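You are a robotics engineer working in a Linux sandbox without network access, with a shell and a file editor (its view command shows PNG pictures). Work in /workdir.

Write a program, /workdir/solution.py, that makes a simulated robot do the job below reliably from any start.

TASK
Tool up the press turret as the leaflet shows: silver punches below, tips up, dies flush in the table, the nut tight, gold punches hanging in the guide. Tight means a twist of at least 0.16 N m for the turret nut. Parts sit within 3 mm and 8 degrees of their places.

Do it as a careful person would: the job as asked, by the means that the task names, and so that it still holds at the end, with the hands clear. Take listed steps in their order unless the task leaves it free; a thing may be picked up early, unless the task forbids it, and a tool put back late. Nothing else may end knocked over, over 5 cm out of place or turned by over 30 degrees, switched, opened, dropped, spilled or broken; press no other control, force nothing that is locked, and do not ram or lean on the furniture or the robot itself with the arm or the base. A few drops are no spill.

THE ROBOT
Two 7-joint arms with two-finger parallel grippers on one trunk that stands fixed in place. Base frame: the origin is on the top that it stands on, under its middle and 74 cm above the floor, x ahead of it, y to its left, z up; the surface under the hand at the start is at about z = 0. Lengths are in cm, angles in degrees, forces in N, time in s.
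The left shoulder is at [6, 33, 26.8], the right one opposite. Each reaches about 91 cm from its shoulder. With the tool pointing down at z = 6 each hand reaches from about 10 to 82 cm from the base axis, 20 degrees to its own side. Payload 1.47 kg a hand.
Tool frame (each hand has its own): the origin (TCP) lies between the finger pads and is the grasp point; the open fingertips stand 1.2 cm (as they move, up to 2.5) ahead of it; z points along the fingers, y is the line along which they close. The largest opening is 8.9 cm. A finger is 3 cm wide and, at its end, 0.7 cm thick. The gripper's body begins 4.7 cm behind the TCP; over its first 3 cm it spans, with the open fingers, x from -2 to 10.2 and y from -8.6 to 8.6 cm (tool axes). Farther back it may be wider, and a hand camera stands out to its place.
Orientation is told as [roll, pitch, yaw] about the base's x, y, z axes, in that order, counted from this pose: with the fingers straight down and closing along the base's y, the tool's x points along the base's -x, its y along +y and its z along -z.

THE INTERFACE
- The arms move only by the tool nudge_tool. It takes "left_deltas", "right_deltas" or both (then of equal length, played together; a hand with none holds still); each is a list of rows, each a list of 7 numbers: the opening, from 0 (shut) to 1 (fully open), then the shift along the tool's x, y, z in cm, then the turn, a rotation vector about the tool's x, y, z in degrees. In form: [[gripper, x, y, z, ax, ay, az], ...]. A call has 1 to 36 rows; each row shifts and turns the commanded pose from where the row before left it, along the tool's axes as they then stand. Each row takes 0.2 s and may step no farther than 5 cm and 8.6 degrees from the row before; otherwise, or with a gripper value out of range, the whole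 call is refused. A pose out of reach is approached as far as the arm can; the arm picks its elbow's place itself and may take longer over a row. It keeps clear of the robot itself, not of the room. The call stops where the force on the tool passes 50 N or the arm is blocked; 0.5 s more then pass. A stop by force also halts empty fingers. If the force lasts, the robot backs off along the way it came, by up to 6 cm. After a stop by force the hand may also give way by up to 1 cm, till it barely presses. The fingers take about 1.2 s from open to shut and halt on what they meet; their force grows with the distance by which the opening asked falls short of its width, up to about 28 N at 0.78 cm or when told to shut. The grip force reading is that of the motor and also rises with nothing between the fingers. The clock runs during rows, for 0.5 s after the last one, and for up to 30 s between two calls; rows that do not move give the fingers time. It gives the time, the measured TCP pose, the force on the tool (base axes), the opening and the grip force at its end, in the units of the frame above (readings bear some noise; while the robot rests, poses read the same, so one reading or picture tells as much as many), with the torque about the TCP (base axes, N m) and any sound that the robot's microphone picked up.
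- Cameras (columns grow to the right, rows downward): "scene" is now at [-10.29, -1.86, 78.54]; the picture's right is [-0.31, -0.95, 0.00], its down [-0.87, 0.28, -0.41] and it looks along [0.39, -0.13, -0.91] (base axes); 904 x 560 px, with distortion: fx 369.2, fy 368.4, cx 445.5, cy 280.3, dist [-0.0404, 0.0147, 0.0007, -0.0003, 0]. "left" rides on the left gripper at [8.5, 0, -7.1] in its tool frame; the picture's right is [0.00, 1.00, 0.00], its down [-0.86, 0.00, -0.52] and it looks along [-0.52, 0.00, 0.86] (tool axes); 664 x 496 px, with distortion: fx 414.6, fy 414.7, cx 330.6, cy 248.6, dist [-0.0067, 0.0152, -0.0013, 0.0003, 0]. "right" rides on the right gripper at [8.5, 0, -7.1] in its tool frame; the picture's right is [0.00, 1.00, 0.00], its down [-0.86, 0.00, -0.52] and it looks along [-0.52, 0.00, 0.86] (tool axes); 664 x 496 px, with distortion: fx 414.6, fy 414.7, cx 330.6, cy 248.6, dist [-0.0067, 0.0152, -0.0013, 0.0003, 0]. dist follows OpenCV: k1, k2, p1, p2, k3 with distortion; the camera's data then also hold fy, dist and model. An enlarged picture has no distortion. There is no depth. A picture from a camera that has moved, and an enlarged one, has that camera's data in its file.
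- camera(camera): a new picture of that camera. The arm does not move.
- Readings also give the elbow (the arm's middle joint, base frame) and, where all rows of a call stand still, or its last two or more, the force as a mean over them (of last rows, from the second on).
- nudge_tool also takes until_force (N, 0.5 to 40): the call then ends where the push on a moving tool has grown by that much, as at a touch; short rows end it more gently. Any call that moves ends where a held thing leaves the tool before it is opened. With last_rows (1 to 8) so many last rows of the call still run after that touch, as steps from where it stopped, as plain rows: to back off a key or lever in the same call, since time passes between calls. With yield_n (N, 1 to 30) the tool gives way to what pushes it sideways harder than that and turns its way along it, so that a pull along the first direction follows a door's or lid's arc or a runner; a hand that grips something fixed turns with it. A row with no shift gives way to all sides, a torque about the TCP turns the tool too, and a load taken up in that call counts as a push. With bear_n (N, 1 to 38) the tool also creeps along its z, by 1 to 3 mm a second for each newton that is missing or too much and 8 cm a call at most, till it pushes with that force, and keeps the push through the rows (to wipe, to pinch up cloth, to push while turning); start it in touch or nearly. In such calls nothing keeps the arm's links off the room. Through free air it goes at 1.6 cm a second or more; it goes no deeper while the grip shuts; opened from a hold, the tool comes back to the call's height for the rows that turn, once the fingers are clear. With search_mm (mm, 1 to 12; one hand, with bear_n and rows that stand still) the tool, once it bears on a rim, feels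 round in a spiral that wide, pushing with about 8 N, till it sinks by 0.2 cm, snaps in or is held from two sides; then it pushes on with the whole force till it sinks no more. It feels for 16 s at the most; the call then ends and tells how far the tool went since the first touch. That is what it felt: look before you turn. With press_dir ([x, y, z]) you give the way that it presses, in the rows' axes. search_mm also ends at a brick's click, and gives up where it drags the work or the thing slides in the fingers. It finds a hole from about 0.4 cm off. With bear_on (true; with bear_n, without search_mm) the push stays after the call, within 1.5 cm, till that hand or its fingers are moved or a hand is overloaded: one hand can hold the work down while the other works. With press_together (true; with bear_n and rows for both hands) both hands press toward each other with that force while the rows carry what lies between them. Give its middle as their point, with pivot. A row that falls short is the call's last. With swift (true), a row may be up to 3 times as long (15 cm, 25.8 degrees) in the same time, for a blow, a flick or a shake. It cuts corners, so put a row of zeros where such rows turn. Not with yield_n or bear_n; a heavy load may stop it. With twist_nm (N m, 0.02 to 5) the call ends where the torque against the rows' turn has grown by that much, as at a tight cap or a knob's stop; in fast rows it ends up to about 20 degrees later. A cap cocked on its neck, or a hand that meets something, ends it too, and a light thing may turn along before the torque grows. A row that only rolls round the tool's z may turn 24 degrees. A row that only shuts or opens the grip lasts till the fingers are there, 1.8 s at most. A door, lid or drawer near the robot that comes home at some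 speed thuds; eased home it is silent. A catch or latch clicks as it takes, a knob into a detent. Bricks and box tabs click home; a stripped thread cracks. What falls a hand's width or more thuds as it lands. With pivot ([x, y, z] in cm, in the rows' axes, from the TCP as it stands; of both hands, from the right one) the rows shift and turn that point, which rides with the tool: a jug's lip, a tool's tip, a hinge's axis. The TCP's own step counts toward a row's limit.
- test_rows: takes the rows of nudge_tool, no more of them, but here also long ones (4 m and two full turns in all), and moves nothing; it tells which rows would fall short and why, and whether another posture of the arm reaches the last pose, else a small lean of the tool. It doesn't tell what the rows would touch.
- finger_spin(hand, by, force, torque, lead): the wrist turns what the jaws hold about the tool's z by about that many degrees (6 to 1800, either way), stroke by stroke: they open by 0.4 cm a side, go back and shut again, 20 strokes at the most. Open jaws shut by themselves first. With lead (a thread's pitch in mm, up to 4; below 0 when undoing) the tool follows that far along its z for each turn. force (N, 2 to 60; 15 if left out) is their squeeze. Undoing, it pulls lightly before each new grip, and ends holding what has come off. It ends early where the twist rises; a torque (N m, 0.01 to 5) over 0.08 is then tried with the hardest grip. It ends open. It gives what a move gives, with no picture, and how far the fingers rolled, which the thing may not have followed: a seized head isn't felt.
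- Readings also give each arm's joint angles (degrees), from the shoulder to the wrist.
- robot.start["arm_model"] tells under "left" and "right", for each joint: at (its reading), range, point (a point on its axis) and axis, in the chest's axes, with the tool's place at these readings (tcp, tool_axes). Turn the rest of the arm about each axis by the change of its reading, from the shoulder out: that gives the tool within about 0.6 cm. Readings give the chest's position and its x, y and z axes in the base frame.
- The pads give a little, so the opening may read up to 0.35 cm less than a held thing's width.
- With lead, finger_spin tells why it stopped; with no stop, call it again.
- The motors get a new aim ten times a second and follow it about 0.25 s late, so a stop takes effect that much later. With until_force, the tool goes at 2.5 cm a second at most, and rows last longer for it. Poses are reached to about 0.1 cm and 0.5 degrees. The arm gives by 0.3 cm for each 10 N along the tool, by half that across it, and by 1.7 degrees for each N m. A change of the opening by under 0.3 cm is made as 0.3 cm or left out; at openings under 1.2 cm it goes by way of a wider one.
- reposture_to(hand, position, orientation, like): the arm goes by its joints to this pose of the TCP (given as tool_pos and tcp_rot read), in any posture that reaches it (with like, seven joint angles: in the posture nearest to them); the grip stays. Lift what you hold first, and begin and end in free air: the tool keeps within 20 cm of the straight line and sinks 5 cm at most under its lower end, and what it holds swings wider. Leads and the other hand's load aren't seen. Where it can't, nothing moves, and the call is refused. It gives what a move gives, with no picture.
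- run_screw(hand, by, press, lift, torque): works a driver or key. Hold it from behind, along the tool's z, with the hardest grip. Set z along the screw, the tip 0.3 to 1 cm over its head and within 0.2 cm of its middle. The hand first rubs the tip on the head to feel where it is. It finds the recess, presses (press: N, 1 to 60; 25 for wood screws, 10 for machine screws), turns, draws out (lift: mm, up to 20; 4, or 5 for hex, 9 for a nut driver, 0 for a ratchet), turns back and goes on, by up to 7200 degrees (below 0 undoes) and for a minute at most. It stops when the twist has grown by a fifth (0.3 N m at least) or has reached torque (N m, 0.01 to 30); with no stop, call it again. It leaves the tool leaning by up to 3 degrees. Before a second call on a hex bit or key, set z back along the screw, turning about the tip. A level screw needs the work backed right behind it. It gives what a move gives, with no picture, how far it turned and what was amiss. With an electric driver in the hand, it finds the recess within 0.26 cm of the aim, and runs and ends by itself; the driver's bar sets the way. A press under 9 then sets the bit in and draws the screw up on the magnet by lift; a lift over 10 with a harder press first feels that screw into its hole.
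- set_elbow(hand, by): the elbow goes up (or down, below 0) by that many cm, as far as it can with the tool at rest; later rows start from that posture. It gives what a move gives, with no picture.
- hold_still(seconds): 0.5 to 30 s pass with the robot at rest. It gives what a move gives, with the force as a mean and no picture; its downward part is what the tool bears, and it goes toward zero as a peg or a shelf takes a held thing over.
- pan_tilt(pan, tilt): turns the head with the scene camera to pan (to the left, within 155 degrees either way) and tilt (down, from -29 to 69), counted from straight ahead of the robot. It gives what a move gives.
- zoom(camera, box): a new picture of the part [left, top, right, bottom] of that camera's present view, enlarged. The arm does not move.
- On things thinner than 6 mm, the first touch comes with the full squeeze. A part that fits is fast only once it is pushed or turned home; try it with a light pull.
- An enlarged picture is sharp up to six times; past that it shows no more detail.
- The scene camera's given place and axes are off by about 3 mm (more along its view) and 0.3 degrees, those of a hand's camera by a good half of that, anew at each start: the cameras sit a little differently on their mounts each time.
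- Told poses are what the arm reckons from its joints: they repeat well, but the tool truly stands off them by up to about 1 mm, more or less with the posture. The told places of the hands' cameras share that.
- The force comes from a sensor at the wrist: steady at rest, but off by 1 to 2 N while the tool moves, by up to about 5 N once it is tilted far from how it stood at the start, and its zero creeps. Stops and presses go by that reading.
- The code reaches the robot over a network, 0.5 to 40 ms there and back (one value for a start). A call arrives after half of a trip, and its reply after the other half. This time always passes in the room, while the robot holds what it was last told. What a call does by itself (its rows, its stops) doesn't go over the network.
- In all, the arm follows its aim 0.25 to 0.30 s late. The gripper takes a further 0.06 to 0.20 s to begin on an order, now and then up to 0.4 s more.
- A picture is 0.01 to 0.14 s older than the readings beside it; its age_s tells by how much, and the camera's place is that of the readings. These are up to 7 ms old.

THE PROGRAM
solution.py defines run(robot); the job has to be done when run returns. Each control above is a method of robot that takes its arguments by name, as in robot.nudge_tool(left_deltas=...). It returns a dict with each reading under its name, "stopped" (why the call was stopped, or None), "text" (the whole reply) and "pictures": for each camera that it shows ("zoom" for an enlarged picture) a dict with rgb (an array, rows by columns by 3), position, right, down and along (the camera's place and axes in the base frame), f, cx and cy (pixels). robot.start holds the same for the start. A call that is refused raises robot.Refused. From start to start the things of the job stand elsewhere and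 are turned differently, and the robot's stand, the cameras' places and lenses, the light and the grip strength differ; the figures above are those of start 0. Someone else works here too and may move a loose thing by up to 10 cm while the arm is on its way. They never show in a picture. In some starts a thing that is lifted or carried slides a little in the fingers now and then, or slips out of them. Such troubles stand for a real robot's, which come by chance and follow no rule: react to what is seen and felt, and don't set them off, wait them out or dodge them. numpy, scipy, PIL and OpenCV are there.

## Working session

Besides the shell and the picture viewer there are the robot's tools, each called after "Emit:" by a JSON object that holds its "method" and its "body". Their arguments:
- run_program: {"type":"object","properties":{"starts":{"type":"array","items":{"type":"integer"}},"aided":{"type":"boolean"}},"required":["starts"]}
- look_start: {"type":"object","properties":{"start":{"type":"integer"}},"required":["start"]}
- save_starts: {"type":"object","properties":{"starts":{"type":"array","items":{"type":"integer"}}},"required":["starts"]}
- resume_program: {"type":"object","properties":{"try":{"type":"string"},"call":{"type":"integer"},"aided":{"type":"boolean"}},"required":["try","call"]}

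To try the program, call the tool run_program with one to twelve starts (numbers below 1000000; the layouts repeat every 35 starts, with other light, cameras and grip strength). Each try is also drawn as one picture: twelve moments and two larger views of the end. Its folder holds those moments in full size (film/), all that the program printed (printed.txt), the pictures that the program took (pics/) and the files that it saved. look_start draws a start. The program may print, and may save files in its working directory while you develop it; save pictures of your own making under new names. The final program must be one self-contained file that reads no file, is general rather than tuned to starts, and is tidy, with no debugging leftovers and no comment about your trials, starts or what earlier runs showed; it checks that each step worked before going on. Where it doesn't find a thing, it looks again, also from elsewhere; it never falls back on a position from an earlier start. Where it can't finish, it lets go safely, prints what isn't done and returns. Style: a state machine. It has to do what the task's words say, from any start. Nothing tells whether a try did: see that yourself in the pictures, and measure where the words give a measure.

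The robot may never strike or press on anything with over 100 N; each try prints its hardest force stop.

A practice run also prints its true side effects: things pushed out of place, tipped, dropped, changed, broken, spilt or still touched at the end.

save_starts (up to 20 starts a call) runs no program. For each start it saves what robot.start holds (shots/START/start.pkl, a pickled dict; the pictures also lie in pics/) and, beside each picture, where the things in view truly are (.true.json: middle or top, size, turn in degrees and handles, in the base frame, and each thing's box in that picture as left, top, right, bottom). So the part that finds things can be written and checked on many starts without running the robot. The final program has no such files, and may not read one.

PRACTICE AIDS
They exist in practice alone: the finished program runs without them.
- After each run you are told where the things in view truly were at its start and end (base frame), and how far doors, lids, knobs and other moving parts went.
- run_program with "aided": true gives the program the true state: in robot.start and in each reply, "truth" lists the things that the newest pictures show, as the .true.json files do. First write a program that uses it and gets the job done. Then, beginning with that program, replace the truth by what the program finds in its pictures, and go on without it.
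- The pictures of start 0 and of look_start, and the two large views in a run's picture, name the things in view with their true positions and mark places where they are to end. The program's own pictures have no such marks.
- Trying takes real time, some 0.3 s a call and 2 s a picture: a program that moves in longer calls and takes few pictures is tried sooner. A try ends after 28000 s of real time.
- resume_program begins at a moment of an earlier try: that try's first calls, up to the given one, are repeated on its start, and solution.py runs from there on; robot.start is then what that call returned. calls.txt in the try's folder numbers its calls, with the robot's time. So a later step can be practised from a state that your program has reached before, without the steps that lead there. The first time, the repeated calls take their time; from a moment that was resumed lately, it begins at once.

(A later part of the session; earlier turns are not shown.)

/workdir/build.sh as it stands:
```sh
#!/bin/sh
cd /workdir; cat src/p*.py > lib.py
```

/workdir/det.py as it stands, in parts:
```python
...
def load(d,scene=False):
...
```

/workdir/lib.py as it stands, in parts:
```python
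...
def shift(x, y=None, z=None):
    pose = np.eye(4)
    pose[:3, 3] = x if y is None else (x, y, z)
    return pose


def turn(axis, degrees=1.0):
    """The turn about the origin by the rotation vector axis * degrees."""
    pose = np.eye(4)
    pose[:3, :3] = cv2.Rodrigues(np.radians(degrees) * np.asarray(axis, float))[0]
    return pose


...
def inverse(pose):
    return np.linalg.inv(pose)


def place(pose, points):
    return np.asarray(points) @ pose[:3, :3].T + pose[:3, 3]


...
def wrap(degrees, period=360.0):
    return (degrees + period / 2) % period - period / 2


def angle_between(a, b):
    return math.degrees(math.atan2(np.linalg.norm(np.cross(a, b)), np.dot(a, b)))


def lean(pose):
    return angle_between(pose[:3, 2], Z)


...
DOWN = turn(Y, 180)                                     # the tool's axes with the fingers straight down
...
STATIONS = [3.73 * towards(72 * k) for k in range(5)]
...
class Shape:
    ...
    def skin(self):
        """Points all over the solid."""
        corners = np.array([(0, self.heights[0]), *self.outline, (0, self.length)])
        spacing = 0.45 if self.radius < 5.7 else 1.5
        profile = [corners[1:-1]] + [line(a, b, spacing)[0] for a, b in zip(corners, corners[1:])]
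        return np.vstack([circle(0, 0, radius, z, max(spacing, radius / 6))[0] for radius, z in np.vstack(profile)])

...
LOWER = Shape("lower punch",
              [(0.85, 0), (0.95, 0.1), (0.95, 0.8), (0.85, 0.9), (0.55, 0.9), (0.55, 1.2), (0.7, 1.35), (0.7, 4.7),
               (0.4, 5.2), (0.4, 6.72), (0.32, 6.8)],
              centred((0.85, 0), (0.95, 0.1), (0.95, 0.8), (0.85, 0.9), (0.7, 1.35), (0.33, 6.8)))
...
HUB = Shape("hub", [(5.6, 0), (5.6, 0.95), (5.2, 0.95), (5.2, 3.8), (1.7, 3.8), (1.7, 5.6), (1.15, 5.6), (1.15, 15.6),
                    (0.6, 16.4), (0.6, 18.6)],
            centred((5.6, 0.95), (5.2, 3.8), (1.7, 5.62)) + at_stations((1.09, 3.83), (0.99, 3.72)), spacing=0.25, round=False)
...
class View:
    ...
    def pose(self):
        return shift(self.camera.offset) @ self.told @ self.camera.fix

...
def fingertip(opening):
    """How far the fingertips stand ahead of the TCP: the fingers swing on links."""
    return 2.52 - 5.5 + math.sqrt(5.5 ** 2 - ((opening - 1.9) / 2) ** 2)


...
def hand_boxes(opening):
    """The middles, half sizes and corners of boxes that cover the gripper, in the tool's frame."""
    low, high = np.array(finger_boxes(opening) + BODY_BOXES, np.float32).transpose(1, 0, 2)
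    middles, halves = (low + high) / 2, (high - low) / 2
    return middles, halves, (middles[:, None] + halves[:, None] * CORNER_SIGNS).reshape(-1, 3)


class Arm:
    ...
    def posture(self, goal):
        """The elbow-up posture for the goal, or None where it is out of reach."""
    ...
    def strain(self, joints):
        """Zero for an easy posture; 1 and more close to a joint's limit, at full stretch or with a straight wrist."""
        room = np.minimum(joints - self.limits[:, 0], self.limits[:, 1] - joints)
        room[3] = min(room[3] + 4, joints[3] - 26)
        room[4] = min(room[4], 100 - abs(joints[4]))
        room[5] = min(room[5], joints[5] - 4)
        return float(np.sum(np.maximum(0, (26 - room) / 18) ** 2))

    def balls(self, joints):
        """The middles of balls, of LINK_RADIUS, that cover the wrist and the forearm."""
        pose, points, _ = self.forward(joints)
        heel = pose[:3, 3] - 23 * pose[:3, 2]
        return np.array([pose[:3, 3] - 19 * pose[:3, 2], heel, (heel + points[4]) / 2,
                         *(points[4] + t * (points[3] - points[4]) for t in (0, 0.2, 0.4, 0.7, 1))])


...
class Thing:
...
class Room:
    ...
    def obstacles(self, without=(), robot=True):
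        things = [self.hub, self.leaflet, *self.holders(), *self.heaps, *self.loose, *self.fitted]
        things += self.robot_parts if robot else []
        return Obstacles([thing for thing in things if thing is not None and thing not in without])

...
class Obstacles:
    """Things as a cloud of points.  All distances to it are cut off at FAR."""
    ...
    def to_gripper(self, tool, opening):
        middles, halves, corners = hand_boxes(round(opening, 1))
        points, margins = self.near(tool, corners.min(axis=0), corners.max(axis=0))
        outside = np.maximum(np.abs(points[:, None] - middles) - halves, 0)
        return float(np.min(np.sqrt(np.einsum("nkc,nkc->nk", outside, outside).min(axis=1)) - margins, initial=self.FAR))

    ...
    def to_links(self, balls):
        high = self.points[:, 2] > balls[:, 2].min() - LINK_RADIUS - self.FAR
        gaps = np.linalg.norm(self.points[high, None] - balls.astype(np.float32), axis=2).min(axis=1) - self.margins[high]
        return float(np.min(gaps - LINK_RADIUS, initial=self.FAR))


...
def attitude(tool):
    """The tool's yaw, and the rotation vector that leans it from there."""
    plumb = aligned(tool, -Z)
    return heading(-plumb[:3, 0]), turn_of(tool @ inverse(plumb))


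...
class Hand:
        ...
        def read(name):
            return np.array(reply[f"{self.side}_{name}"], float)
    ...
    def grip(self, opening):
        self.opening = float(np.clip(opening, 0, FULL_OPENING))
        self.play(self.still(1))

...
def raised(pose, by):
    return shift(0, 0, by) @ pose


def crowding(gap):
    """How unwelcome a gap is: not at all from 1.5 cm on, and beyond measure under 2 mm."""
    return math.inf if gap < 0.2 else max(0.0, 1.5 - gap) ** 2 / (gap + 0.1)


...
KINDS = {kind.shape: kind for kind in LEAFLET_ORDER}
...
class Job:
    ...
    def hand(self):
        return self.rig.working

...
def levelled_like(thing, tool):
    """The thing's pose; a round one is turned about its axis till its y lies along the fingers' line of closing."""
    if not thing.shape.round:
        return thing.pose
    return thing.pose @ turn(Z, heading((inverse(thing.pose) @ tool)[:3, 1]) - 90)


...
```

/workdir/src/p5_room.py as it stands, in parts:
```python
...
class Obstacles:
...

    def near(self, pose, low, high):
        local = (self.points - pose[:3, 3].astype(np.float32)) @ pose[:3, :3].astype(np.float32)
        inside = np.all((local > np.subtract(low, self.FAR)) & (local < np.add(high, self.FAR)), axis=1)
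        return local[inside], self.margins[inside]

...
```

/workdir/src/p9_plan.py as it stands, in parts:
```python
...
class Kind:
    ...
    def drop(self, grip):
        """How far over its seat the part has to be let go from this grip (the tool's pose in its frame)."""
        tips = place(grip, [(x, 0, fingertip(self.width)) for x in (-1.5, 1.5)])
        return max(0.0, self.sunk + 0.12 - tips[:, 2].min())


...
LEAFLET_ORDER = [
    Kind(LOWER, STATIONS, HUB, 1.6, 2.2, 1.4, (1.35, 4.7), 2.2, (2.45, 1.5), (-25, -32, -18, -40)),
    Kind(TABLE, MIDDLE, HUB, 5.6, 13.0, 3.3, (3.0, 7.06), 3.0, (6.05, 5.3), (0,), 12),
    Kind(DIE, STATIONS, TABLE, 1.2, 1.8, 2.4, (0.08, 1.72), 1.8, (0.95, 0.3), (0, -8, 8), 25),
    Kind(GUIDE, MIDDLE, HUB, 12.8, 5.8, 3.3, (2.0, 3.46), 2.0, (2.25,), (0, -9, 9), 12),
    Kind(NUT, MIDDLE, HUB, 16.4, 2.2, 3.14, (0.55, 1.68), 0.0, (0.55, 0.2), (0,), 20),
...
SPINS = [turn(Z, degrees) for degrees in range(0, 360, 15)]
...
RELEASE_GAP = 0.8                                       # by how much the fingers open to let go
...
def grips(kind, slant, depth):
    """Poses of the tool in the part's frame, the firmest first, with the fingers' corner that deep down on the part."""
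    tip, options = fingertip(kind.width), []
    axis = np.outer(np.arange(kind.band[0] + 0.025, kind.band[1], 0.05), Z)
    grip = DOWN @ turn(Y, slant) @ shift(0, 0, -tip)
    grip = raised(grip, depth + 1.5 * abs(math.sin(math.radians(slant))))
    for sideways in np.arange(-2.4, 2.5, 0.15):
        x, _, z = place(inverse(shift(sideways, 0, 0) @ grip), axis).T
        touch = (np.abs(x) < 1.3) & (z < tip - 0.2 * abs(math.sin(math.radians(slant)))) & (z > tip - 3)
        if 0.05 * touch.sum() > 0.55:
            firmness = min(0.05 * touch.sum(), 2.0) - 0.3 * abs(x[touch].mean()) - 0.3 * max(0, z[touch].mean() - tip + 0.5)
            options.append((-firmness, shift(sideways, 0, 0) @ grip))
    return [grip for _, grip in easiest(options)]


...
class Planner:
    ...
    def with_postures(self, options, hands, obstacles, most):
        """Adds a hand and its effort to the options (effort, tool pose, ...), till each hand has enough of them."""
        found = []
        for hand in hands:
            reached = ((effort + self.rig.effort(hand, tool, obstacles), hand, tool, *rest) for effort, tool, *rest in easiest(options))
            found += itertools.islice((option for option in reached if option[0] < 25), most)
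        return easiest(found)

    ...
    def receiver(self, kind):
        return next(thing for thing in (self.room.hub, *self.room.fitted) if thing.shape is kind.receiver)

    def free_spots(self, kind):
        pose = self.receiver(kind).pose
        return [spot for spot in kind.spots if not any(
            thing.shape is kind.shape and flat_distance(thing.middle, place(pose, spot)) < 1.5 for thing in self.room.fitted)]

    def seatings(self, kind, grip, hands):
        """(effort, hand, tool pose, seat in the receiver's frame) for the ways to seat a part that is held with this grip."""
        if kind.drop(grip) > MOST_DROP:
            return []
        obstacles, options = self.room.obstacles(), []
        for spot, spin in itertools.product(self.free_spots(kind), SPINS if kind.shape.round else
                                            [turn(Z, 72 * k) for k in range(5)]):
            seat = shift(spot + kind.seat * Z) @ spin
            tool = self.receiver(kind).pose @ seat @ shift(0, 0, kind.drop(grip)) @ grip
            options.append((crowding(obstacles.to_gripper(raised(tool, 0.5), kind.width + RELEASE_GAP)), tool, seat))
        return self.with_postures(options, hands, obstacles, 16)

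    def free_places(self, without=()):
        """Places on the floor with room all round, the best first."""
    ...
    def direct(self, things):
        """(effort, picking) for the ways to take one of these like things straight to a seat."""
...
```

```bash
cd /workdir && cat runs/019_start1/log.txt; ls runs/019_start1/pics runs/017_start1/pics | tail -12; cat > t19.py <<'EOF'
from devrun import *
job,name,n=pickle.load(open('runs/017_start1/state_0136.pkl','rb'))
h=job.hand; print(h.pose, attitude(h.pose), h.joints)
hub=job.room.hub; print(hub.pose)
pts=place(inverse(h.pose),place(hub.pose,HUB.skin))
m,hv,c=hand_boxes(1.4)
for k in range(len(m)):
    o=np.linalg.norm(np.maximum(np.abs(pts-m[k])-hv[k],0),axis=1); i=o.argmin()
    print(k,m[k]-hv[k],m[k]+hv[k],round(o[i],2),'tool',pts[i],'hub',HUB.skin[i])
print(job.held.pose)
EOF
python3 t19.py
```

```text
[[ -0.01  -1.    -0.01  25.34]
 [ -0.9    0.     0.44 -16.81]
 [ -0.44   0.01  -0.9    8.23]
 [  0.     0.     0.     1.  ]]
      grip [137] at [ 25.35 -16.8    8.23] err  F [-0.4  0.4 -0.2] T [-0.03 -0.06 -0.02] w 2.16 
[{'name': 'die table', 'centre': [37.4, -26.5, 4.4], 'size': [10.4, 10.4, 7.2], 'yaw': -90.0, 'tilt': 0, 'foot_top_z': [0.8, 8.0]}, {'name': 'punch guide', 'centre': [37.4, -40.2, 2.6], 'size': [10.4, 10.4, 3.6], 'yaw': -90.0, 'tilt': 0, 'foot_top_z': [0.8, 4.4]}, {'name': 'lower punch', 'centre': [34.4, -9.1, 4.2], 'size': [1.9, 1.9, 6.8], 'yaw': 5.0, 'tilt': 0, 'foot_top_z': [0.8, 7.6]}, {'name': 'turret die', 'centre': [43.8, -13.6, 1.4], 'size': [2.4, 2.4, 1.8], 'yaw': -60.0, 'tilt': 29, 'foot_top_z': [-0.2, 3.0]}, {'name': 'upper punch', 'centre': [25.2, -24.7, 4.2], 'size': [1.9, 1.9, 6.8], 'yaw': 155.0, 'tilt': 0, 'foot_top_z': [0.8, 7.6]}, {'name': 'lower punch', 'centre': [33.7, -1.6, 4.2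], 'size': [1.9, 1.9, 6.8], 'yaw': -142.0, 'tilt': 0, 'foot_top_z': [0.8, 7.6]}, {'name': 'turret die', 'centre': [25.5, 6.0, 1.7], 'size': [2.4, 2.4, 1.8], 'yaw': -38.0, 'tilt': 0, 'foot_top_z': [0.8, 2.6]}, {'name': 'upper punch', 'centre': [19.2, -36.3, 4.2], 'size': [1.9, 1.9, 6.8], 'yaw': 100.0, 'tilt': 0, 'foot_top_z': [0.8, 7.6]}, {'name': 'lower punch', 'centre': [31.4, 5.3, 4.2], 'size': [1.9, 1.9, 6.8], 'yaw': 76.0, 'tilt': 0, 'foot_top_z': [0.8, 7.6]}, {'name': 'turret die', 'centre': [19.0, 12.2, 1.7], 'size': [2.4, 2.4, 1.8], 'yaw': -175.0, 'tilt': 0, 'foot_top_z': [0.8, 2.6]}, {'name': 'upper punch', 'centre': [20.9, -25.1, 4.2], 'size': [1.9, 1.9, 6.8], 'yaw': 171.0, 'tilt': 0, 'foot_top_z': [0.8, 7.6]}, {'name': 'lower punch', 'centre': [25.5, -16.7, 5.8], 'size': [1.9, 1.9, 6.8], 'yaw': 134.0, 'tilt': 0, 'foot_top_z': [2.4, 9.2]}, {'name': 'turret die', 'centre': [41.7, -3.7, 1.7], 'size': [2.4, 2.4, 1.8], 'yaw': -11.0, 'tilt': 0, 'foot_top_z': [0.8, 2.6]}, {'name': 'upper punch', 'centre': [34.0, -17.0, 4.2], 'size': [1.9, 1.9, 6.8], 'yaw': 89.0, 'tilt': 0, 'foot_top_z': [0.8, 7.6]}, {'name': 'turret die', 'centre': [43.8, -8.4, 1.4], 'size': [2.4, 2.4, 1.8], 'yaw': -25.0, 'tilt': 29, 'foot_top_z': [-0.2, 2.9]}, {'name': 'upper punch', 'centre': [28.6, -41.0, 4.2], 'size': [1.9, 1.9, 6.8], 'yaw': 14.0, 'tilt': 0, 'foot_top_z': [0.8, 7.6]}]
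127_zoom.json
127_zoom.png
130_zoom.json
130_zoom.png
136_zoom.json
136_zoom.png
152_zoom.json
152_zoom.png

runs/019_start1/pics:
165_zoom.json
165_zoom.png
[[ -0.01  -1.    -0.01  25.37]
 [ -0.9    0.     0.44 -16.82]
 [ -0.44   0.01  -0.9    8.24]
 [  0.     0.     0.     1.  ]] (89.71681440006296, array([26.3 ,  0.33,  0.  ])) [-84.3 -47.8 145.4  78.7  14.6  84.9 -29.6]
[[  0.     1.     0.    25.39]
 [ -1.     0.     0.   -12.95]
 [ -0.     0.     1.     0.8 ]
 [  0.     0.     0.     1.  ]]
0 [-1.5   0.7  -2.49] [1.5  1.45 2.51] 0.21 tool [-1.35  0.86  2.73] hub [ 1.45 -0.88  5.6 ]
1 [-1.5  -1.45 -2.49] [ 1.5  -0.7   2.51] 0.2 tool [-1.36 -0.91  2.72] hub [1.45 0.88 5.6 ]
2 [-1.05  1.45 -1.79] [1.05 2.1  1.36] 1.52 tool [-1.35  0.86  2.73] hub [ 1.45 -0.88  5.6 ]
3 [-1.05 -2.1  -1.79] [ 1.05 -1.45  1.36] 1.49 tool [-1.36 -0.91  2.72] hub [1.45 0.88 5.6 ]
4 [-1.45  0.7  -3.99] [ 1.45  2.5  -1.59] 2.23 tool [-3.41  0.44 -0.57] hub [ 1.06 -0.44  9.46]
5 [-1.45 -2.5  -3.99] [ 1.45 -0.7  -1.59] 2.23 tool [-3.42 -0.44 -0.57] hub [1.06 0.44 9.46]
6 [-0.7   2.5  -3.99] [ 0.7   3.7  -2.49] 3.87 tool [-3.61  0.45 -0.97] hub [ 1.06 -0.44  9.92]
7 [-0.7  -3.7  -3.99] [ 0.7  -2.5  -2.49] 3.88 tool [-3.62 -0.43 -0.98] hub [1.06 0.44 9.92]
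8 [-0.7   1.7  -6.99] [ 0.7   5.8  -3.79] 4.06 tool [-4.22  0.46 -2.2 ] hub [ 1.06 -0.44 11.28]
9 [-0.7  -5.8  -6.99] [ 0.7  -1.7  -3.79] 4.07 tool [-4.22 -0.42 -2.2 ] hub [ 1.06  0.44 11.28]
10 [-2.1 -5.1 -7.6] [ 2.4  5.1 -4.7] 2.92 tool [-4.75  0.03 -3.46] hub [ 1.15  0.   12.65]
11 [ -3.   -5.1 -11. ] [ 3.   5.1 -7.6] 3.4 tool [-6.06  0.05 -6.11] hub [ 1.15  0.   15.6 ]
12 [ -3.8  -5.1 -18. ] [  3.8   5.3 -11. ] 4.76 tool [-7.88  0.08 -8.55] hub [ 0.6  0.  18.6]
13 [ -6.   -3.  -12.5] [-3.   3.  -8.1] 1.49 tool [-7.39  0.07 -7.57] hub [ 0.6  0.  17.5]
14 [  3.   -0.8 -12.5] [ 8.   0.8 -8.8] 9.31 tool [-5.35  0.04 -4.68] hub [ 1.15  0.   14.01]
15 [  7.4  -1.8 -10.4] [10.3  1.8 -6.4] 10.17 tool [ 2.8  -0.06  2.67] hub [5.2 0.  3.8]
[[-0.91  0.   -0.42  2.23]
 [-0.    1.    0.   -0.05]
 [ 0.42  0.   -0.91  4.85]
 [ 0.    0.    0.    1.  ]]
```

```bash
cd /workdir && python3 - <<'EOF'
s=open('src/p9_plan.py').read()
s=s.replace("""            firmness = min(0.05 * touch.sum(), 2.0) - 0.3 * abs(x[touch].mean()) - 0.3 * max(0, z[touch].mean() - tip + 0.5)
""","""            firmness = min(0.05 * touch.sum(), 2.0) - 0.2 * abs(x[touch].mean()) - 0.8 * abs(sideways)
""")
s=s.replace("""            options.append((crowding(obstacles.to_gripper(raised(tool, 0.5), kind.width + RELEASE_GAP)), tool, seat))
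""","""            gaps = [obstacles.to_gripper(raised(tool, height), kind.width + RELEASE_GAP) for height in (0.1, 0.6)]
            options.append((crowding(gaps[1]) + 0.3 * crowding(gaps[0]), tool, seat))
""")
open('src/p9_plan.py','w').write(s)
EOF
./build.sh; cat > t20.py <<'EOF'
from devrun import *
job,name,n=pickle.load(open('runs/017_start1/state_0111.pkl','rb'))
P=job.planner; room=job.room
for kind in LEAFLET_ORDER:
    for k in range(len(kind.spots)):
        t0=time.time()
        things=[t for t in room.loose if t.shape is kind.shape]
        o=P.direct(things)
        if not o:
            print(kind.shape.name,'no direct',time.time()-t0); 
            th=things[0]; room.loose.remove(th); room.fitted.append(Thing(kind.shape,P.receiver(kind).pose@shift(P.free_spots(kind)[0]+kind.seat*Z))); continue
        e,p=o[0]; grip=inverse(levelled_like(p.thing,p.tool))@p.tool
        room.loose.remove(p.thing)
        s=P.seatings(kind,grip,[p.hand])
        print(kind.shape.name,p.thing.middle,'lean %.0f'%lean(p.thing.pose),p.hand.side,'e %.1f'%e,'grip',grip[:3,3],'slant %.0f'%angle_between(grip[:3,2],-Z),'drop %.2f'%kind.drop(grip),'seat e %.1f'%s[0][0],s[0][3][:3,3],'yaw %.0f'%attitude(s[0][2])[0],'t %.1f'%(time.time()-t0))
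        job.rig.working=p.hand
        room.fitted.append(Thing(kind.shape,P.receiver(kind).pose@s[0][3]))
EOF
python3 t20.py
```

```text
lower punch [34.3  -9.07  4.32] lean 0 right e 0.5 grip [-0.91  0.    5.36] slant 25 drop 0.00 seat e 1.5 [1.15 3.55 1.6 ] yaw 165 t 1.7
lower punch [33.6  -1.57  4.31] lean 0 right e 0.6 grip [-0.91  0.    5.36] slant 25 drop 0.00 seat e 1.7 [-3.02  2.19  1.6 ] yaw -120 t 1.3
lower punch [31.29  5.35  4.31] lean 0 right e 0.6 grip [-0.91  0.    5.36] slant 25 drop 0.00 seat e 1.7 [-3.02 -2.19  1.6 ] yaw -60 t 1.1
lower punch [36.83 12.81  4.3 ] lean 0 left e 1.3 grip [-0.91  0.    5.36] slant 25 drop 0.00 seat e 1.7 [3.73 0.   1.6 ] yaw 90 t 0.7
lower punch no direct 2.3014724254608154
die table [ 37.29 -26.47   4.44] lean 0 left e 0.9 grip [ 0.   -0.    8.53] slant 0 drop 0.00 seat e 1.8 [0.  0.  5.6] yaw -108 t 0.1
die no direct 2.800732135772705
die no direct 2.2513628005981445
die no direct 1.594817876815796
die no direct 0.15198636054992676
die no direct 0.07296061515808105
punch guide [ 37.26 -40.17   2.68] lean 0 right e 0.7 grip [0.   0.   4.73] slant 0 drop 0.00 seat e 0.5 [ 0.   0.  12.8] yaw -159 t 0.3
nut [ 38.4  -12.97   1.77] lean 0 right e 0.2 grip [-0.    0.    3.03] slant 0 drop 0.00 seat e 0.4 [ 0.   0.  16.4] yaw -135 t 0.4
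upper punch [ 33.89 -16.98   4.21] lean 0 right e 5.7 grip [-0.65 -0.    8.22] slant 15 drop 0.62 seat e 2.4 [ 3.73  0.   -3.9 ] yaw -126 t 6.5
upper punch no direct 14.546282529830933
upper punch no direct 12.230088233947754
upper punch no direct 9.093250274658203
upper punch no direct 4.994131326675415
```

```bash
cd /workdir && python3 - <<'EOF'
s=open('src/p9_plan.py').read()
s=s.replace("""        obstacles, options = self.room.obstacles(), []
        for spot, spin in itertools.product(self.free_spots(kind), SPINS if kind.shape.round else
                                            [turn(Z, 72 * k) for k in range(5)]):
            seat = shift(spot + kind.seat * Z) @ spin
            tool = self.receiver(kind).pose @ seat @ shift(0, 0, kind.drop(grip)) @ grip
            gaps = [obstacles.to_gripper(raised(tool, height), kind.width + RELEASE_GAP) for height in (0.1, 0.6)]
            options.append((crowding(gaps[1]) + 0.3 * crowding(gaps[0]), tool, seat))
        return self.with_postures(options, hands, obstacles, 16)
""","""        receiver, options = self.receiver(kind).pose, []
        obstacles = self.room.obstacles().above(receiver[2, 3] + kind.seat + kind.sunk + 0.1)
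        for spin in SPINS if kind.shape.round else [turn(Z, 72 * k) for k in range(5)]:
            seat = shift(spot + kind.seat * Z) @ spin
            tool = receiver @ seat @ shift(0, 0, kind.drop(grip)) @ grip
            options.append((crowding(obstacles.to_gripper(tool, kind.width + RELEASE_GAP)), tool, seat))
        return self.with_postures(options, hands, obstacles, 6)
""")
s=s.replace("def seatings(self, kind, grip, hands):","def seatings(self, kind, spot, grip, hands):")
open('src/p9_plan.py','w').write(s)
s=open('src/p5_room.py').read()
s=s.replace("""    def near(self, pose, low, high):""","""    def above(self, z):
        high = self.points[:, 2] > z
        self.points, self.margins = self.points[high], self.margins[high]
        return self

    def near(self, pose, low, high):""")
open('src/p5_room.py','w').write(s)
EOF
./build.sh; cat > t21.py <<'EOF'
from devrun import *
job,name,n=pickle.load(open('runs/017_start1/state_0111.pkl','rb'))
P=job.planner; room=job.room
room.loose=[]
base=[t.pose.copy() for t in (room.hub,room.mat,room.leaflet)]
for dy in (0,10,20,30):
  for t,b in zip((room.hub,room.mat,room.leaflet),base): t.pose=shift(0,dy,0)@b
  room.fitted=[]
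  print('=== shift',dy)
  for kind in LEAFLET_ORDER:
    for depth in kind.depths[:1]:
      for slant in kind.slants:
        g=grips(kind,slant,depth)
        if not g: continue
        row=[]
        for h in job.rig.hands:
            row.append(' '.join('%4.1f'%(s[0][0]) if (s:=P.seatings(kind,spot,g[0],[h])) else '  - ' for spot in kind.spots))
        print('%-12s %5.2f %4d drop %.2f'%(kind.shape.name,depth,slant,kind.drop(g[0])),' | '.join(row))
    for spot in kind.spots: room.fitted.append(Thing(kind.shape,P.receiver(kind).pose@shift(spot+kind.seat*Z),0.0))
EOF
python3 t21.py
```

```text
=== shift 0
lower punch   2.45  -25 drop 0.00  0.9  1.1  1.4  3.0   -  |   -   0.8  1.1  1.1   - 
lower punch   2.45  -32 drop 0.00  0.6  0.7  0.8  4.2   -  |   -   0.4  0.5  0.5   - 
lower punch   2.45  -18 drop 0.00  1.4  1.4  1.5  2.3   -  |   -   1.1  1.2  1.2   - 
lower punch   2.45  -40 drop 0.00  1.8  1.1  1.3 15.6   -  |  7.0  0.8  1.0  1.0   - 
die table     6.05    0 drop 0.00  5.4 |  5.1
die           0.95    0 drop 0.97  4.5  4.5  4.6  4.6  4.5 |   -   4.2  4.3  4.4   - 
die           0.95   -8 drop 0.97  0.7  1.0  1.3  1.9  1.0 |   -   0.7  1.0  1.0   - 
die           0.95    8 drop 0.97  1.2  1.0  1.3  1.3  1.0 |   -   0.9  2.4  1.1   - 
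punch guide   2.25    0 drop 0.00  0.7 |  0.4
punch guide   2.25   -9 drop 0.00  0.7 |  0.4
punch guide   2.25    9 drop 0.00  0.7 |  0.5
nut           0.55    0 drop 0.00  0.4 |  0.1
upper punch   5.98    0 drop 0.04  0.6  0.7  1.0  1.0  0.7 |  0.4  0.5  0.7  0.8  0.5
upper punch   5.98  -15 drop 0.04  0.4  0.5  0.5  0.5  0.5 |  0.1  0.3  1.0  0.3  0.2
upper punch   5.98   15 drop 0.04  0.4  0.5  0.5  1.1  0.5 |  0.3  0.2  0.3  0.3  0.4
=== shift 10
lower punch   2.45  -25 drop 0.00  0.9  1.1  1.4  6.7   -  |   -   0.8  1.1  1.1   - 
lower punch   2.45  -32 drop 0.00  0.6  0.7  0.7  7.9   -  |  4.3  0.4  0.5  1.0   - 
lower punch   2.45  -18 drop 0.00  1.4  1.4  1.5  3.5  1.4 |   -   1.1  1.2  1.2  2.4
lower punch   2.45  -40 drop 0.00  0.9  1.0  1.3   -    -  |  4.6  0.8  1.0  2.4   - 
die table     6.05    0 drop 0.00  5.3 |  5.1
die           0.95    0 drop 0.97  4.5  4.5  4.6  4.6  4.5 |  4.2  4.3  4.3  4.4  4.2
die           0.95   -8 drop 0.97  0.7  1.0  1.3  2.1  1.0 |  0.6  0.7  1.0  1.0  0.9
die           0.95    8 drop 0.97  0.9  1.0  1.3  1.3  1.0 |  0.4  0.9  3.2  1.1  0.7
punch guide   2.25    0 drop 0.00  0.7 |  0.4
punch guide   2.25   -9 drop 0.00  0.7 |  0.4
punch guide   2.25    9 drop 0.00  0.7 |  0.4
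nut           0.55    0 drop 0.00  0.4 |  0.1
upper punch   5.98    0 drop 0.04  0.6  0.7  1.0  1.0  0.7 |  0.3  0.5  0.7  0.7  0.4
upper punch   5.98  -15 drop 0.04  0.4  0.5  0.5  0.5  0.5 |  0.1  0.3  1.2  0.3  0.2
upper punch   5.98   15 drop 0.04  0.4  0.5  0.5  1.6  0.5 |  0.3  0.2  0.3  0.3  0.4
=== shift 20
lower punch   2.45  -25 drop 0.00  0.9  1.1  1.4   -    -  |  1.8  0.9  1.1  1.5   - 
lower punch   2.45  -32 drop 0.00  0.6  0.7  0.7   -    -  |  1.2  0.4  0.5   -    - 
lower punch   2.45  -18 drop 0.00  1.4  1.4  1.5   -   1.4 |  1.9  1.2  1.2  1.2  1.3
lower punch   2.45  -40 drop 0.00  0.9  1.0  1.2   -    -  |  2.3  0.8  1.0   -    - 
die table     6.05    0 drop 0.00  5.3 |  5.1
die           0.95    0 drop 0.97  4.5  4.5  4.6  4.6  4.5 |  4.2  4.3  4.4  4.4  4.3
die           0.95   -8 drop 0.97  0.7  1.0  1.2   -   1.0 |  0.6  0.7  1.0  1.0  0.8
die           0.95    8 drop 0.97  0.7  1.0  1.2   -   1.0 |  0.4  0.8  2.5  1.1  0.7
punch guide   2.25    0 drop 0.00  0.7 |  0.4
punch guide   2.25   -9 drop 0.00  0.7 |  0.4
punch guide   2.25    9 drop 0.00  0.7 |  0.4
nut           0.55    0 drop 0.00  0.3 |  0.1
upper punch   5.98    0 drop 0.04  0.6  0.7  1.0  1.0  0.7 |  0.4  0.5  0.7  0.7  0.5
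upper punch   5.98  -15 drop 0.04  0.4  0.4  0.5  0.5  0.4 |  0.1  0.3  0.6  0.4  0.2
upper punch   5.98   15 drop 0.04  0.4  0.4  0.5  1.9  0.4 |  0.5  0.2  0.3  0.3  0.3
=== shift 30
lower punch   2.45  -25 drop 0.00  0.9  1.1  1.7   -    -  |  2.0  0.9  1.1   -   2.2
lower punch   2.45  -32 drop 0.00  0.5  0.6  0.9   -    -  |  1.4  0.4  1.4   -   3.6
lower punch   2.45  -18 drop 0.00  1.4  1.4  4.0   -    -  |  1.8  1.2  1.2   -   1.6
lower punch   2.45  -40 drop 0.00  0.9  1.0  1.2   -    -  |  2.6  0.8   -    -    - 
die table     6.05    0 drop 0.00  5.4 |  5.1
die           0.95    0 drop 0.97  4.7  4.5   -    -    -  |  4.2  4.3  4.4  4.4  4.3
die           0.95   -8 drop 0.97  0.7  1.0  2.9   -    -  |  0.6  0.8  1.0   -   0.8
die           0.95    8 drop 0.97  0.7  1.5  2.9   -    -  |  0.4  0.8  2.2  1.1  0.7
punch guide   2.25    0 drop 0.00  0.7 |  0.4
punch guide   2.25   -9 drop 0.00  0.7 |  0.4
punch guide   2.25    9 drop 0.00  0.6 |  0.4
nut           0.55    0 drop 0.00  0.3 |  0.1
upper punch   5.98    0 drop 0.04  0.6  0.7  0.9  1.1  0.8 |  0.4  0.5  0.7  0.7  0.5
upper punch   5.98  -15 drop 0.04  0.5  0.6  0.5  0.5  0.4 |  0.1  0.3  0.5  0.4  0.2
upper punch   5.98   15 drop 0.04  0.5  0.6  0.5  1.1  0.4 |  0.7  0.3  0.3  0.3  0.3
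```

```bash
cd /workdir && cat > t22.py <<'EOF'
from devrun import *
job,name,n=pickle.load(open('runs/017_start1/state_0111.pkl','rb'))
P=job.planner; room=job.room
room.loose=[]
base=[t.pose.copy() for t in (room.hub,room.mat,room.leaflet)]
kind=KINDS[LOWER]
for dy,k in ((0,4),(30,3),(20,3)):
  for t,b in zip((room.hub,room.mat,room.leaflet),base): t.pose=shift(0,dy,0)@b
  print('=== shift',dy,'station',k)
  ob=room.obstacles().above(4.7)
  for slant in (-18,-25):
    g=grips(kind,slant,2.45)[0]
    for spin in SPINS:
        tool=room.hub.pose@shift(STATIONS[k]+1.6*Z)@spin@g
        gap=ob.to_gripper(tool,2.2)
        if gap<0.2: continue
        s=f'{slant} yaw {attitude(tool)[0]:.0f} gap {gap:.2f}'
        for h in job.rig.hands:
            j=h.arm.posture(tool)
            if j is None: s+=' | none'; continue
            b=h.arm.balls(j)
            s+=f' | {np.round(j).astype(int)} strain {h.arm.strain(j):.1f} links '+str([round(Obstacles([t]).to_links(b),1) for t in room.robot_parts])
        print(s)
print(job.rig.hands[0].arm.limits)
EOF
python3 t22.py
```

```text
=== shift 0 station 4
-18 yaw 0 gap 0.43 | [ 80  16  -3 126 -28  38 -80] strain 0.0 links [3.0, 3.0, 0.4] | [  56  -39    5  181  -24   31 -100] strain 1.4 links [3.0, -4.5, 3.0]
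-18 yaw 15 gap 0.62 | [ 80  19  -2 121 -25  45 -68] strain 0.0 links [3.0, 2.1, -0.2] | none
-18 yaw 30 gap 0.57 | [ 80  21  -2 115 -21  51 -57] strain 0.0 links [3.0, 0.7, -0.1] | none
-18 yaw 45 gap 0.20 | [ 79  24  -1 110 -17  57 -46] strain 0.0 links [3.0, 0.1, 0.5] | none
-25 yaw 0 gap 0.35 | [ 83  16  -3 125 -39  40 -69] strain 0.0 links [3.0, 2.8, -1.0] | none
-25 yaw 15 gap 0.70 | [ 83  20  -2 119 -33  49 -60] strain 0.0 links [3.0, 0.4, -1.7] | none
-25 yaw 30 gap 0.49 | [ 83  24  -2 112 -27  57 -51] strain 0.0 links [3.0, -1.5, -1.6] | none
=== shift 30 station 3
-18 yaw -45 gap 0.58 | none | [ 80  35  -2  94 -16  63 -48] strain 0.0 links [-3.0, 3.0, -0.3]
-18 yaw -30 gap 0.29 | none | [ 81  31  -2 100 -19  56 -60] strain 0.0 links [-3.0, 3.0, -0.4]
=== shift 20 station 3
-18 yaw -75 gap 0.37 | [ 56 -31  -6 180  16  15 141] strain 2.0 links [-5.3, 3.0, 3.0] | [ 73  23  -1 112 -11  61 -26] strain 0.0 links [3.0, 3.0, 3.0]
-18 yaw -60 gap 0.61 | [ 54 -32  -2 181   5  13 167] strain 3.5 links [-5.4, 3.0, 3.0] | [ 75  21  -1 115 -15  58 -36] strain 0.0 links [3.0, 3.0, 2.3]
-18 yaw -45 gap 0.59 | [  52  -32    3  181   -6   13 -165] strain 3.2 links [-5.6, 3.0, 3.0] | [ 76  18  -1 120 -19  53 -47] strain 0.0 links [3.0, 3.0, 1.5]
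-18 yaw -30 gap 0.29 | [  50  -31    6  179  -17   16 -138] strain 1.9 links [-5.3, 3.0, 3.0] | [ 77  16  -1 124 -23  48 -57] strain 0.0 links [3.0, 3.0, 1.3]
-25 yaw -75 gap 0.29 | none | [ 75  28  -1 104 -13  70 -24] strain 0.0 links [2.5, 3.0, 2.1]
-25 yaw -60 gap 0.63 | none | [ 77  25  -1 109 -18  66 -33] strain 0.0 links [1.4, 3.0, 1.5]
-25 yaw -45 gap 0.55 | none | [ 79  22  -1 115 -24  60 -42] strain 0.0 links [1.5, 3.0, 0.2]
-25 yaw -30 gap 0.21 | none | [ 80  18  -1 121 -30  53 -51] strain 0.0 links [2.7, 3.0, -0.4]
[[-175.  175.]
 [-116.  118.]
 [-175.  175.]
 [  -3.  181.]
 [-175.  175.]
 [ -95.  178.]
 [-175.  175.]]
```

```bash
cd /workdir && cat > t23.py <<'EOF'
from devrun import *
job,name,n=pickle.load(open('runs/017_start1/state_0111.pkl','rb'))
P=job.planner; room=job.room
room.loose=[]
room.fitted=[Thing(LOWER,room.hub.pose@shift(STATIONS[k]+1.6*Z),0.05) for k in (0,1,2,4)]
ob=room.obstacles().above(4.7)
for width,depths in ((1.4,(2.45,3.2,3.8)),(0.8,(5.25,5.6))):
 for depth in depths:
  for slant in (-15,-12,-8,-4,0,4,8,12,16,22,30,45,55):
    best=[]
    for side in (-0.9,-0.45,0,0.45,0.9):
        grip=raised(DOWN@turn(Y,slant)@shift(0,0,-fingertip(width)),depth+1.5*abs(math.sin(math.radians(slant))))
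        grip=shift(side,0,0)@grip
        for spin in range(0,360,5):
            tool=room.hub.pose@shift(STATIONS[3]+1.6*Z)@turn(Z,spin)@grip
            best.append((round(ob.to_gripper(tool,width+0.8),2),side,round(wrap(attitude(tool)[0]-126))))
    best.sort(reverse=True)
    b0=[b for b in best if b[1]==0][0]; b1=[b for b in best if abs(b[1])<0.5][0]
    if best[0][0]>0.2: print(width,depth,slant,best[0],b1,b0)
EOF
python3 t23.py; ls runs/*/film | head -30
```

```text
1.4 2.45 -15 (0.73, -0.9, 179) (0.4, -0.45, 179) (0.03, 0, 179)
1.4 2.45 4 (0.35, 0.9, 39) (0.12, 0.45, -31) (0.0, 0, 179)
1.4 2.45 8 (0.68, 0.9, 39) (0.42, 0.45, 34) (0.1, 0, 29)
1.4 2.45 12 (0.61, 0.9, 44) (0.48, 0.45, 34) (0.23, 0, -26)
1.4 2.45 16 (0.46, 0.9, -51) (0.19, 0.45, -46) (0.03, 0, -36)
1.4 2.45 22 (0.32, 0.9, 59) (0.19, 0.45, 54) (0.04, 0, 74)
1.4 2.45 30 (0.5, 0.9, -51) (0.29, 0.45, -46) (0.04, 0, 74)
1.4 2.45 45 (2.1, 0.9, -1) (1.71, 0.45, -1) (1.31, 0, -1)
1.4 2.45 55 (2.22, 0.9, -6) (1.9, 0.45, -6) (1.65, 0, -1)
1.4 3.2 -15 (0.98, -0.9, 179) (0.54, -0.45, 179) (0.1, 0, 179)
1.4 3.2 -12 (0.39, -0.9, 179) (0.0, 0.45, 179) (0.0, 0, 179)
1.4 3.2 4 (0.55, 0.9, 34) (0.27, 0.45, 29) (0.0, 0, 179)
1.4 3.2 8 (0.77, 0.9, -36) (0.48, 0.45, -31) (0.19, 0, -26)
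1.4 3.2 12 (0.58, 0.9, 44) (0.45, 0.45, -31) (0.19, 0, -26)
1.4 3.2 16 (0.46, 0.9, -51) (0.28, 0.45, -41) (0.06, 0, -31)
1.4 3.2 22 (0.5, 0.9, -51) (0.33, 0.45, 49) (0.22, 0, -46)
1.4 3.2 30 (0.76, 0.9, 59) (0.61, 0.45, 54) (0.37, 0, -51)
1.4 3.2 45 (2.15, 0.9, -6) (1.93, 0.45, -1) (1.66, 0, -1)
1.4 3.2 55 (2.4, 0.9, -6) (2.11, 0.45, -6) (1.8, 0, -6)
1.4 3.8 -15 (0.99, -0.9, 179) (0.54, -0.45, 179) (0.12, 0, 179)
1.4 3.8 -12 (0.39, -0.9, 179) (0.0, 0.45, 179) (0.0, 0, 179)
1.4 3.8 4 (0.59, 0.9, 34) (0.34, 0.45, 29) (0.12, 0, 24)
1.4 3.8 8 (0.79, 0.9, -36) (0.51, 0.45, -31) (0.24, 0, 29)
1.4 3.8 12 (0.71, 0.9, 44) (0.6, 0.45, 34) (0.42, 0, 29)
1.4 3.8 16 (0.74, 0.9, -51) (0.65, 0.45, -46) (0.51, 0, -36)
1.4 3.8 22 (0.81, 0.9, -61) (0.6, 0.45, 54) (0.37, 0, -51)
1.4 3.8 30 (0.86, 0.9, -61) (0.63, 0.45, -56) (0.41, 0, -51)
1.4 3.8 45 (2.36, 0.9, -6) (2.13, 0.45, -1) (1.74, 0, -1)
1.4 3.8 55 (2.52, 0.9, -6) (2.2, 0.45, -6) (1.82, 0, -1)
0.8 5.25 -15 (1.06, -0.9, 179) (0.67, -0.45, 179) (0.43, 0, 179)
0.8 5.25 -12 (0.4, -0.9, 179) (0.15, -0.45, 179) (0.05, 0, 179)
0.8 5.25 0 (0.5, 0.9, -31) (0.21, 0.45, -26) (0.0, 0, 179)
0.8 5.25 4 (0.82, 0.9, -36) (0.54, 0.45, -31) (0.24, 0, -26)
0.8 5.25 8 (1.12, 0.9, -41) (0.88, 0.45, -36) (0.61, 0, -31)
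0.8 5.25 12 (1.18, 0.9, -46) (1.01, 0.45, 34) (0.78, 0, 24)
0.8 5.25 16 (1.06, 0.9, 54) (0.83, 0.45, 44) (0.63, 0, -31)
0.8 5.25 22 (1.03, 0.9, -61) (0.83, 0.45, -56) (0.59, 0, 59)
0.8 5.25 30 (1.38, 0.9, 4) (1.16, 0.45, -1) (0.93, 0, 4)
0.8 5.25 45 (2.41, 0.9, -6) (2.04, 0.45, -1) (1.6, 0, -1)
0.8 5.25 55 (2.61, 0.9, -6) (2.16, 0.45, -6) (1.8, 0, -1)
0.8 5.6 -15 (1.24, -0.9, 179) (0.93, -0.45, 179) (0.77, 0, 179)
0.8 5.6 -12 (0.63, -0.9, 179) (0.49, -0.45, 179) (0.4, 0, 179)
0.8 5.6 0 (0.5, 0.9, -31) (0.21, 0.45, -26) (0.0, 0, 179)
0.8 5.6 4 (0.87, 0.9, -36) (0.61, 0.45, -31) (0.35, 0, -26)
0.8 5.6 8 (1.2, 0.9, 39) (0.99, 0.45, 34) (0.71, 0, -26)
0.8 5.6 12 (1.19, 0.9, 44) (1.04, 0.45, 34) (0.99, 0, 14)
0.8 5.6 16 (1.1, 0.9, -51) (0.84, 0.45, 44) (0.66, 0, 29)
0.8 5.6 22 (1.03, 0.9, -61) (0.84, 0.45, -56) (0.61, 0, 59)
0.8 5.6 30 (1.68, 0.9, 4) (1.46, 0.45, 4) (1.23, 0, 4)
0.8 5.6 45 (2.41, 0.9, -6) (2.04, 0.45, -1) (1.61, 0, -1)
0.8 5.6 55 (2.61, 0.9, -6) (2.16, 0.45, -6) (1.8, 0, -1)
runs/004_start0/film:
00_0s.png
01_0s.png
02_0s.png
03_0s.png
04_0s.png
05_0s.png
06_0s.png
07_0s.png
08_0s.png
09_0s.png
10_0s.png
11_0s.png

runs/005_start0/film:
00_0s.png
01_0s.png
02_8s.png
03_8s.png
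04_8s.png
05_8s.png
06_8s.png
07_8s.png
08_8s.png
09_8s.png
10_8s.png
11_8s.png

runs/006_start0/film:
00_0s.png
```

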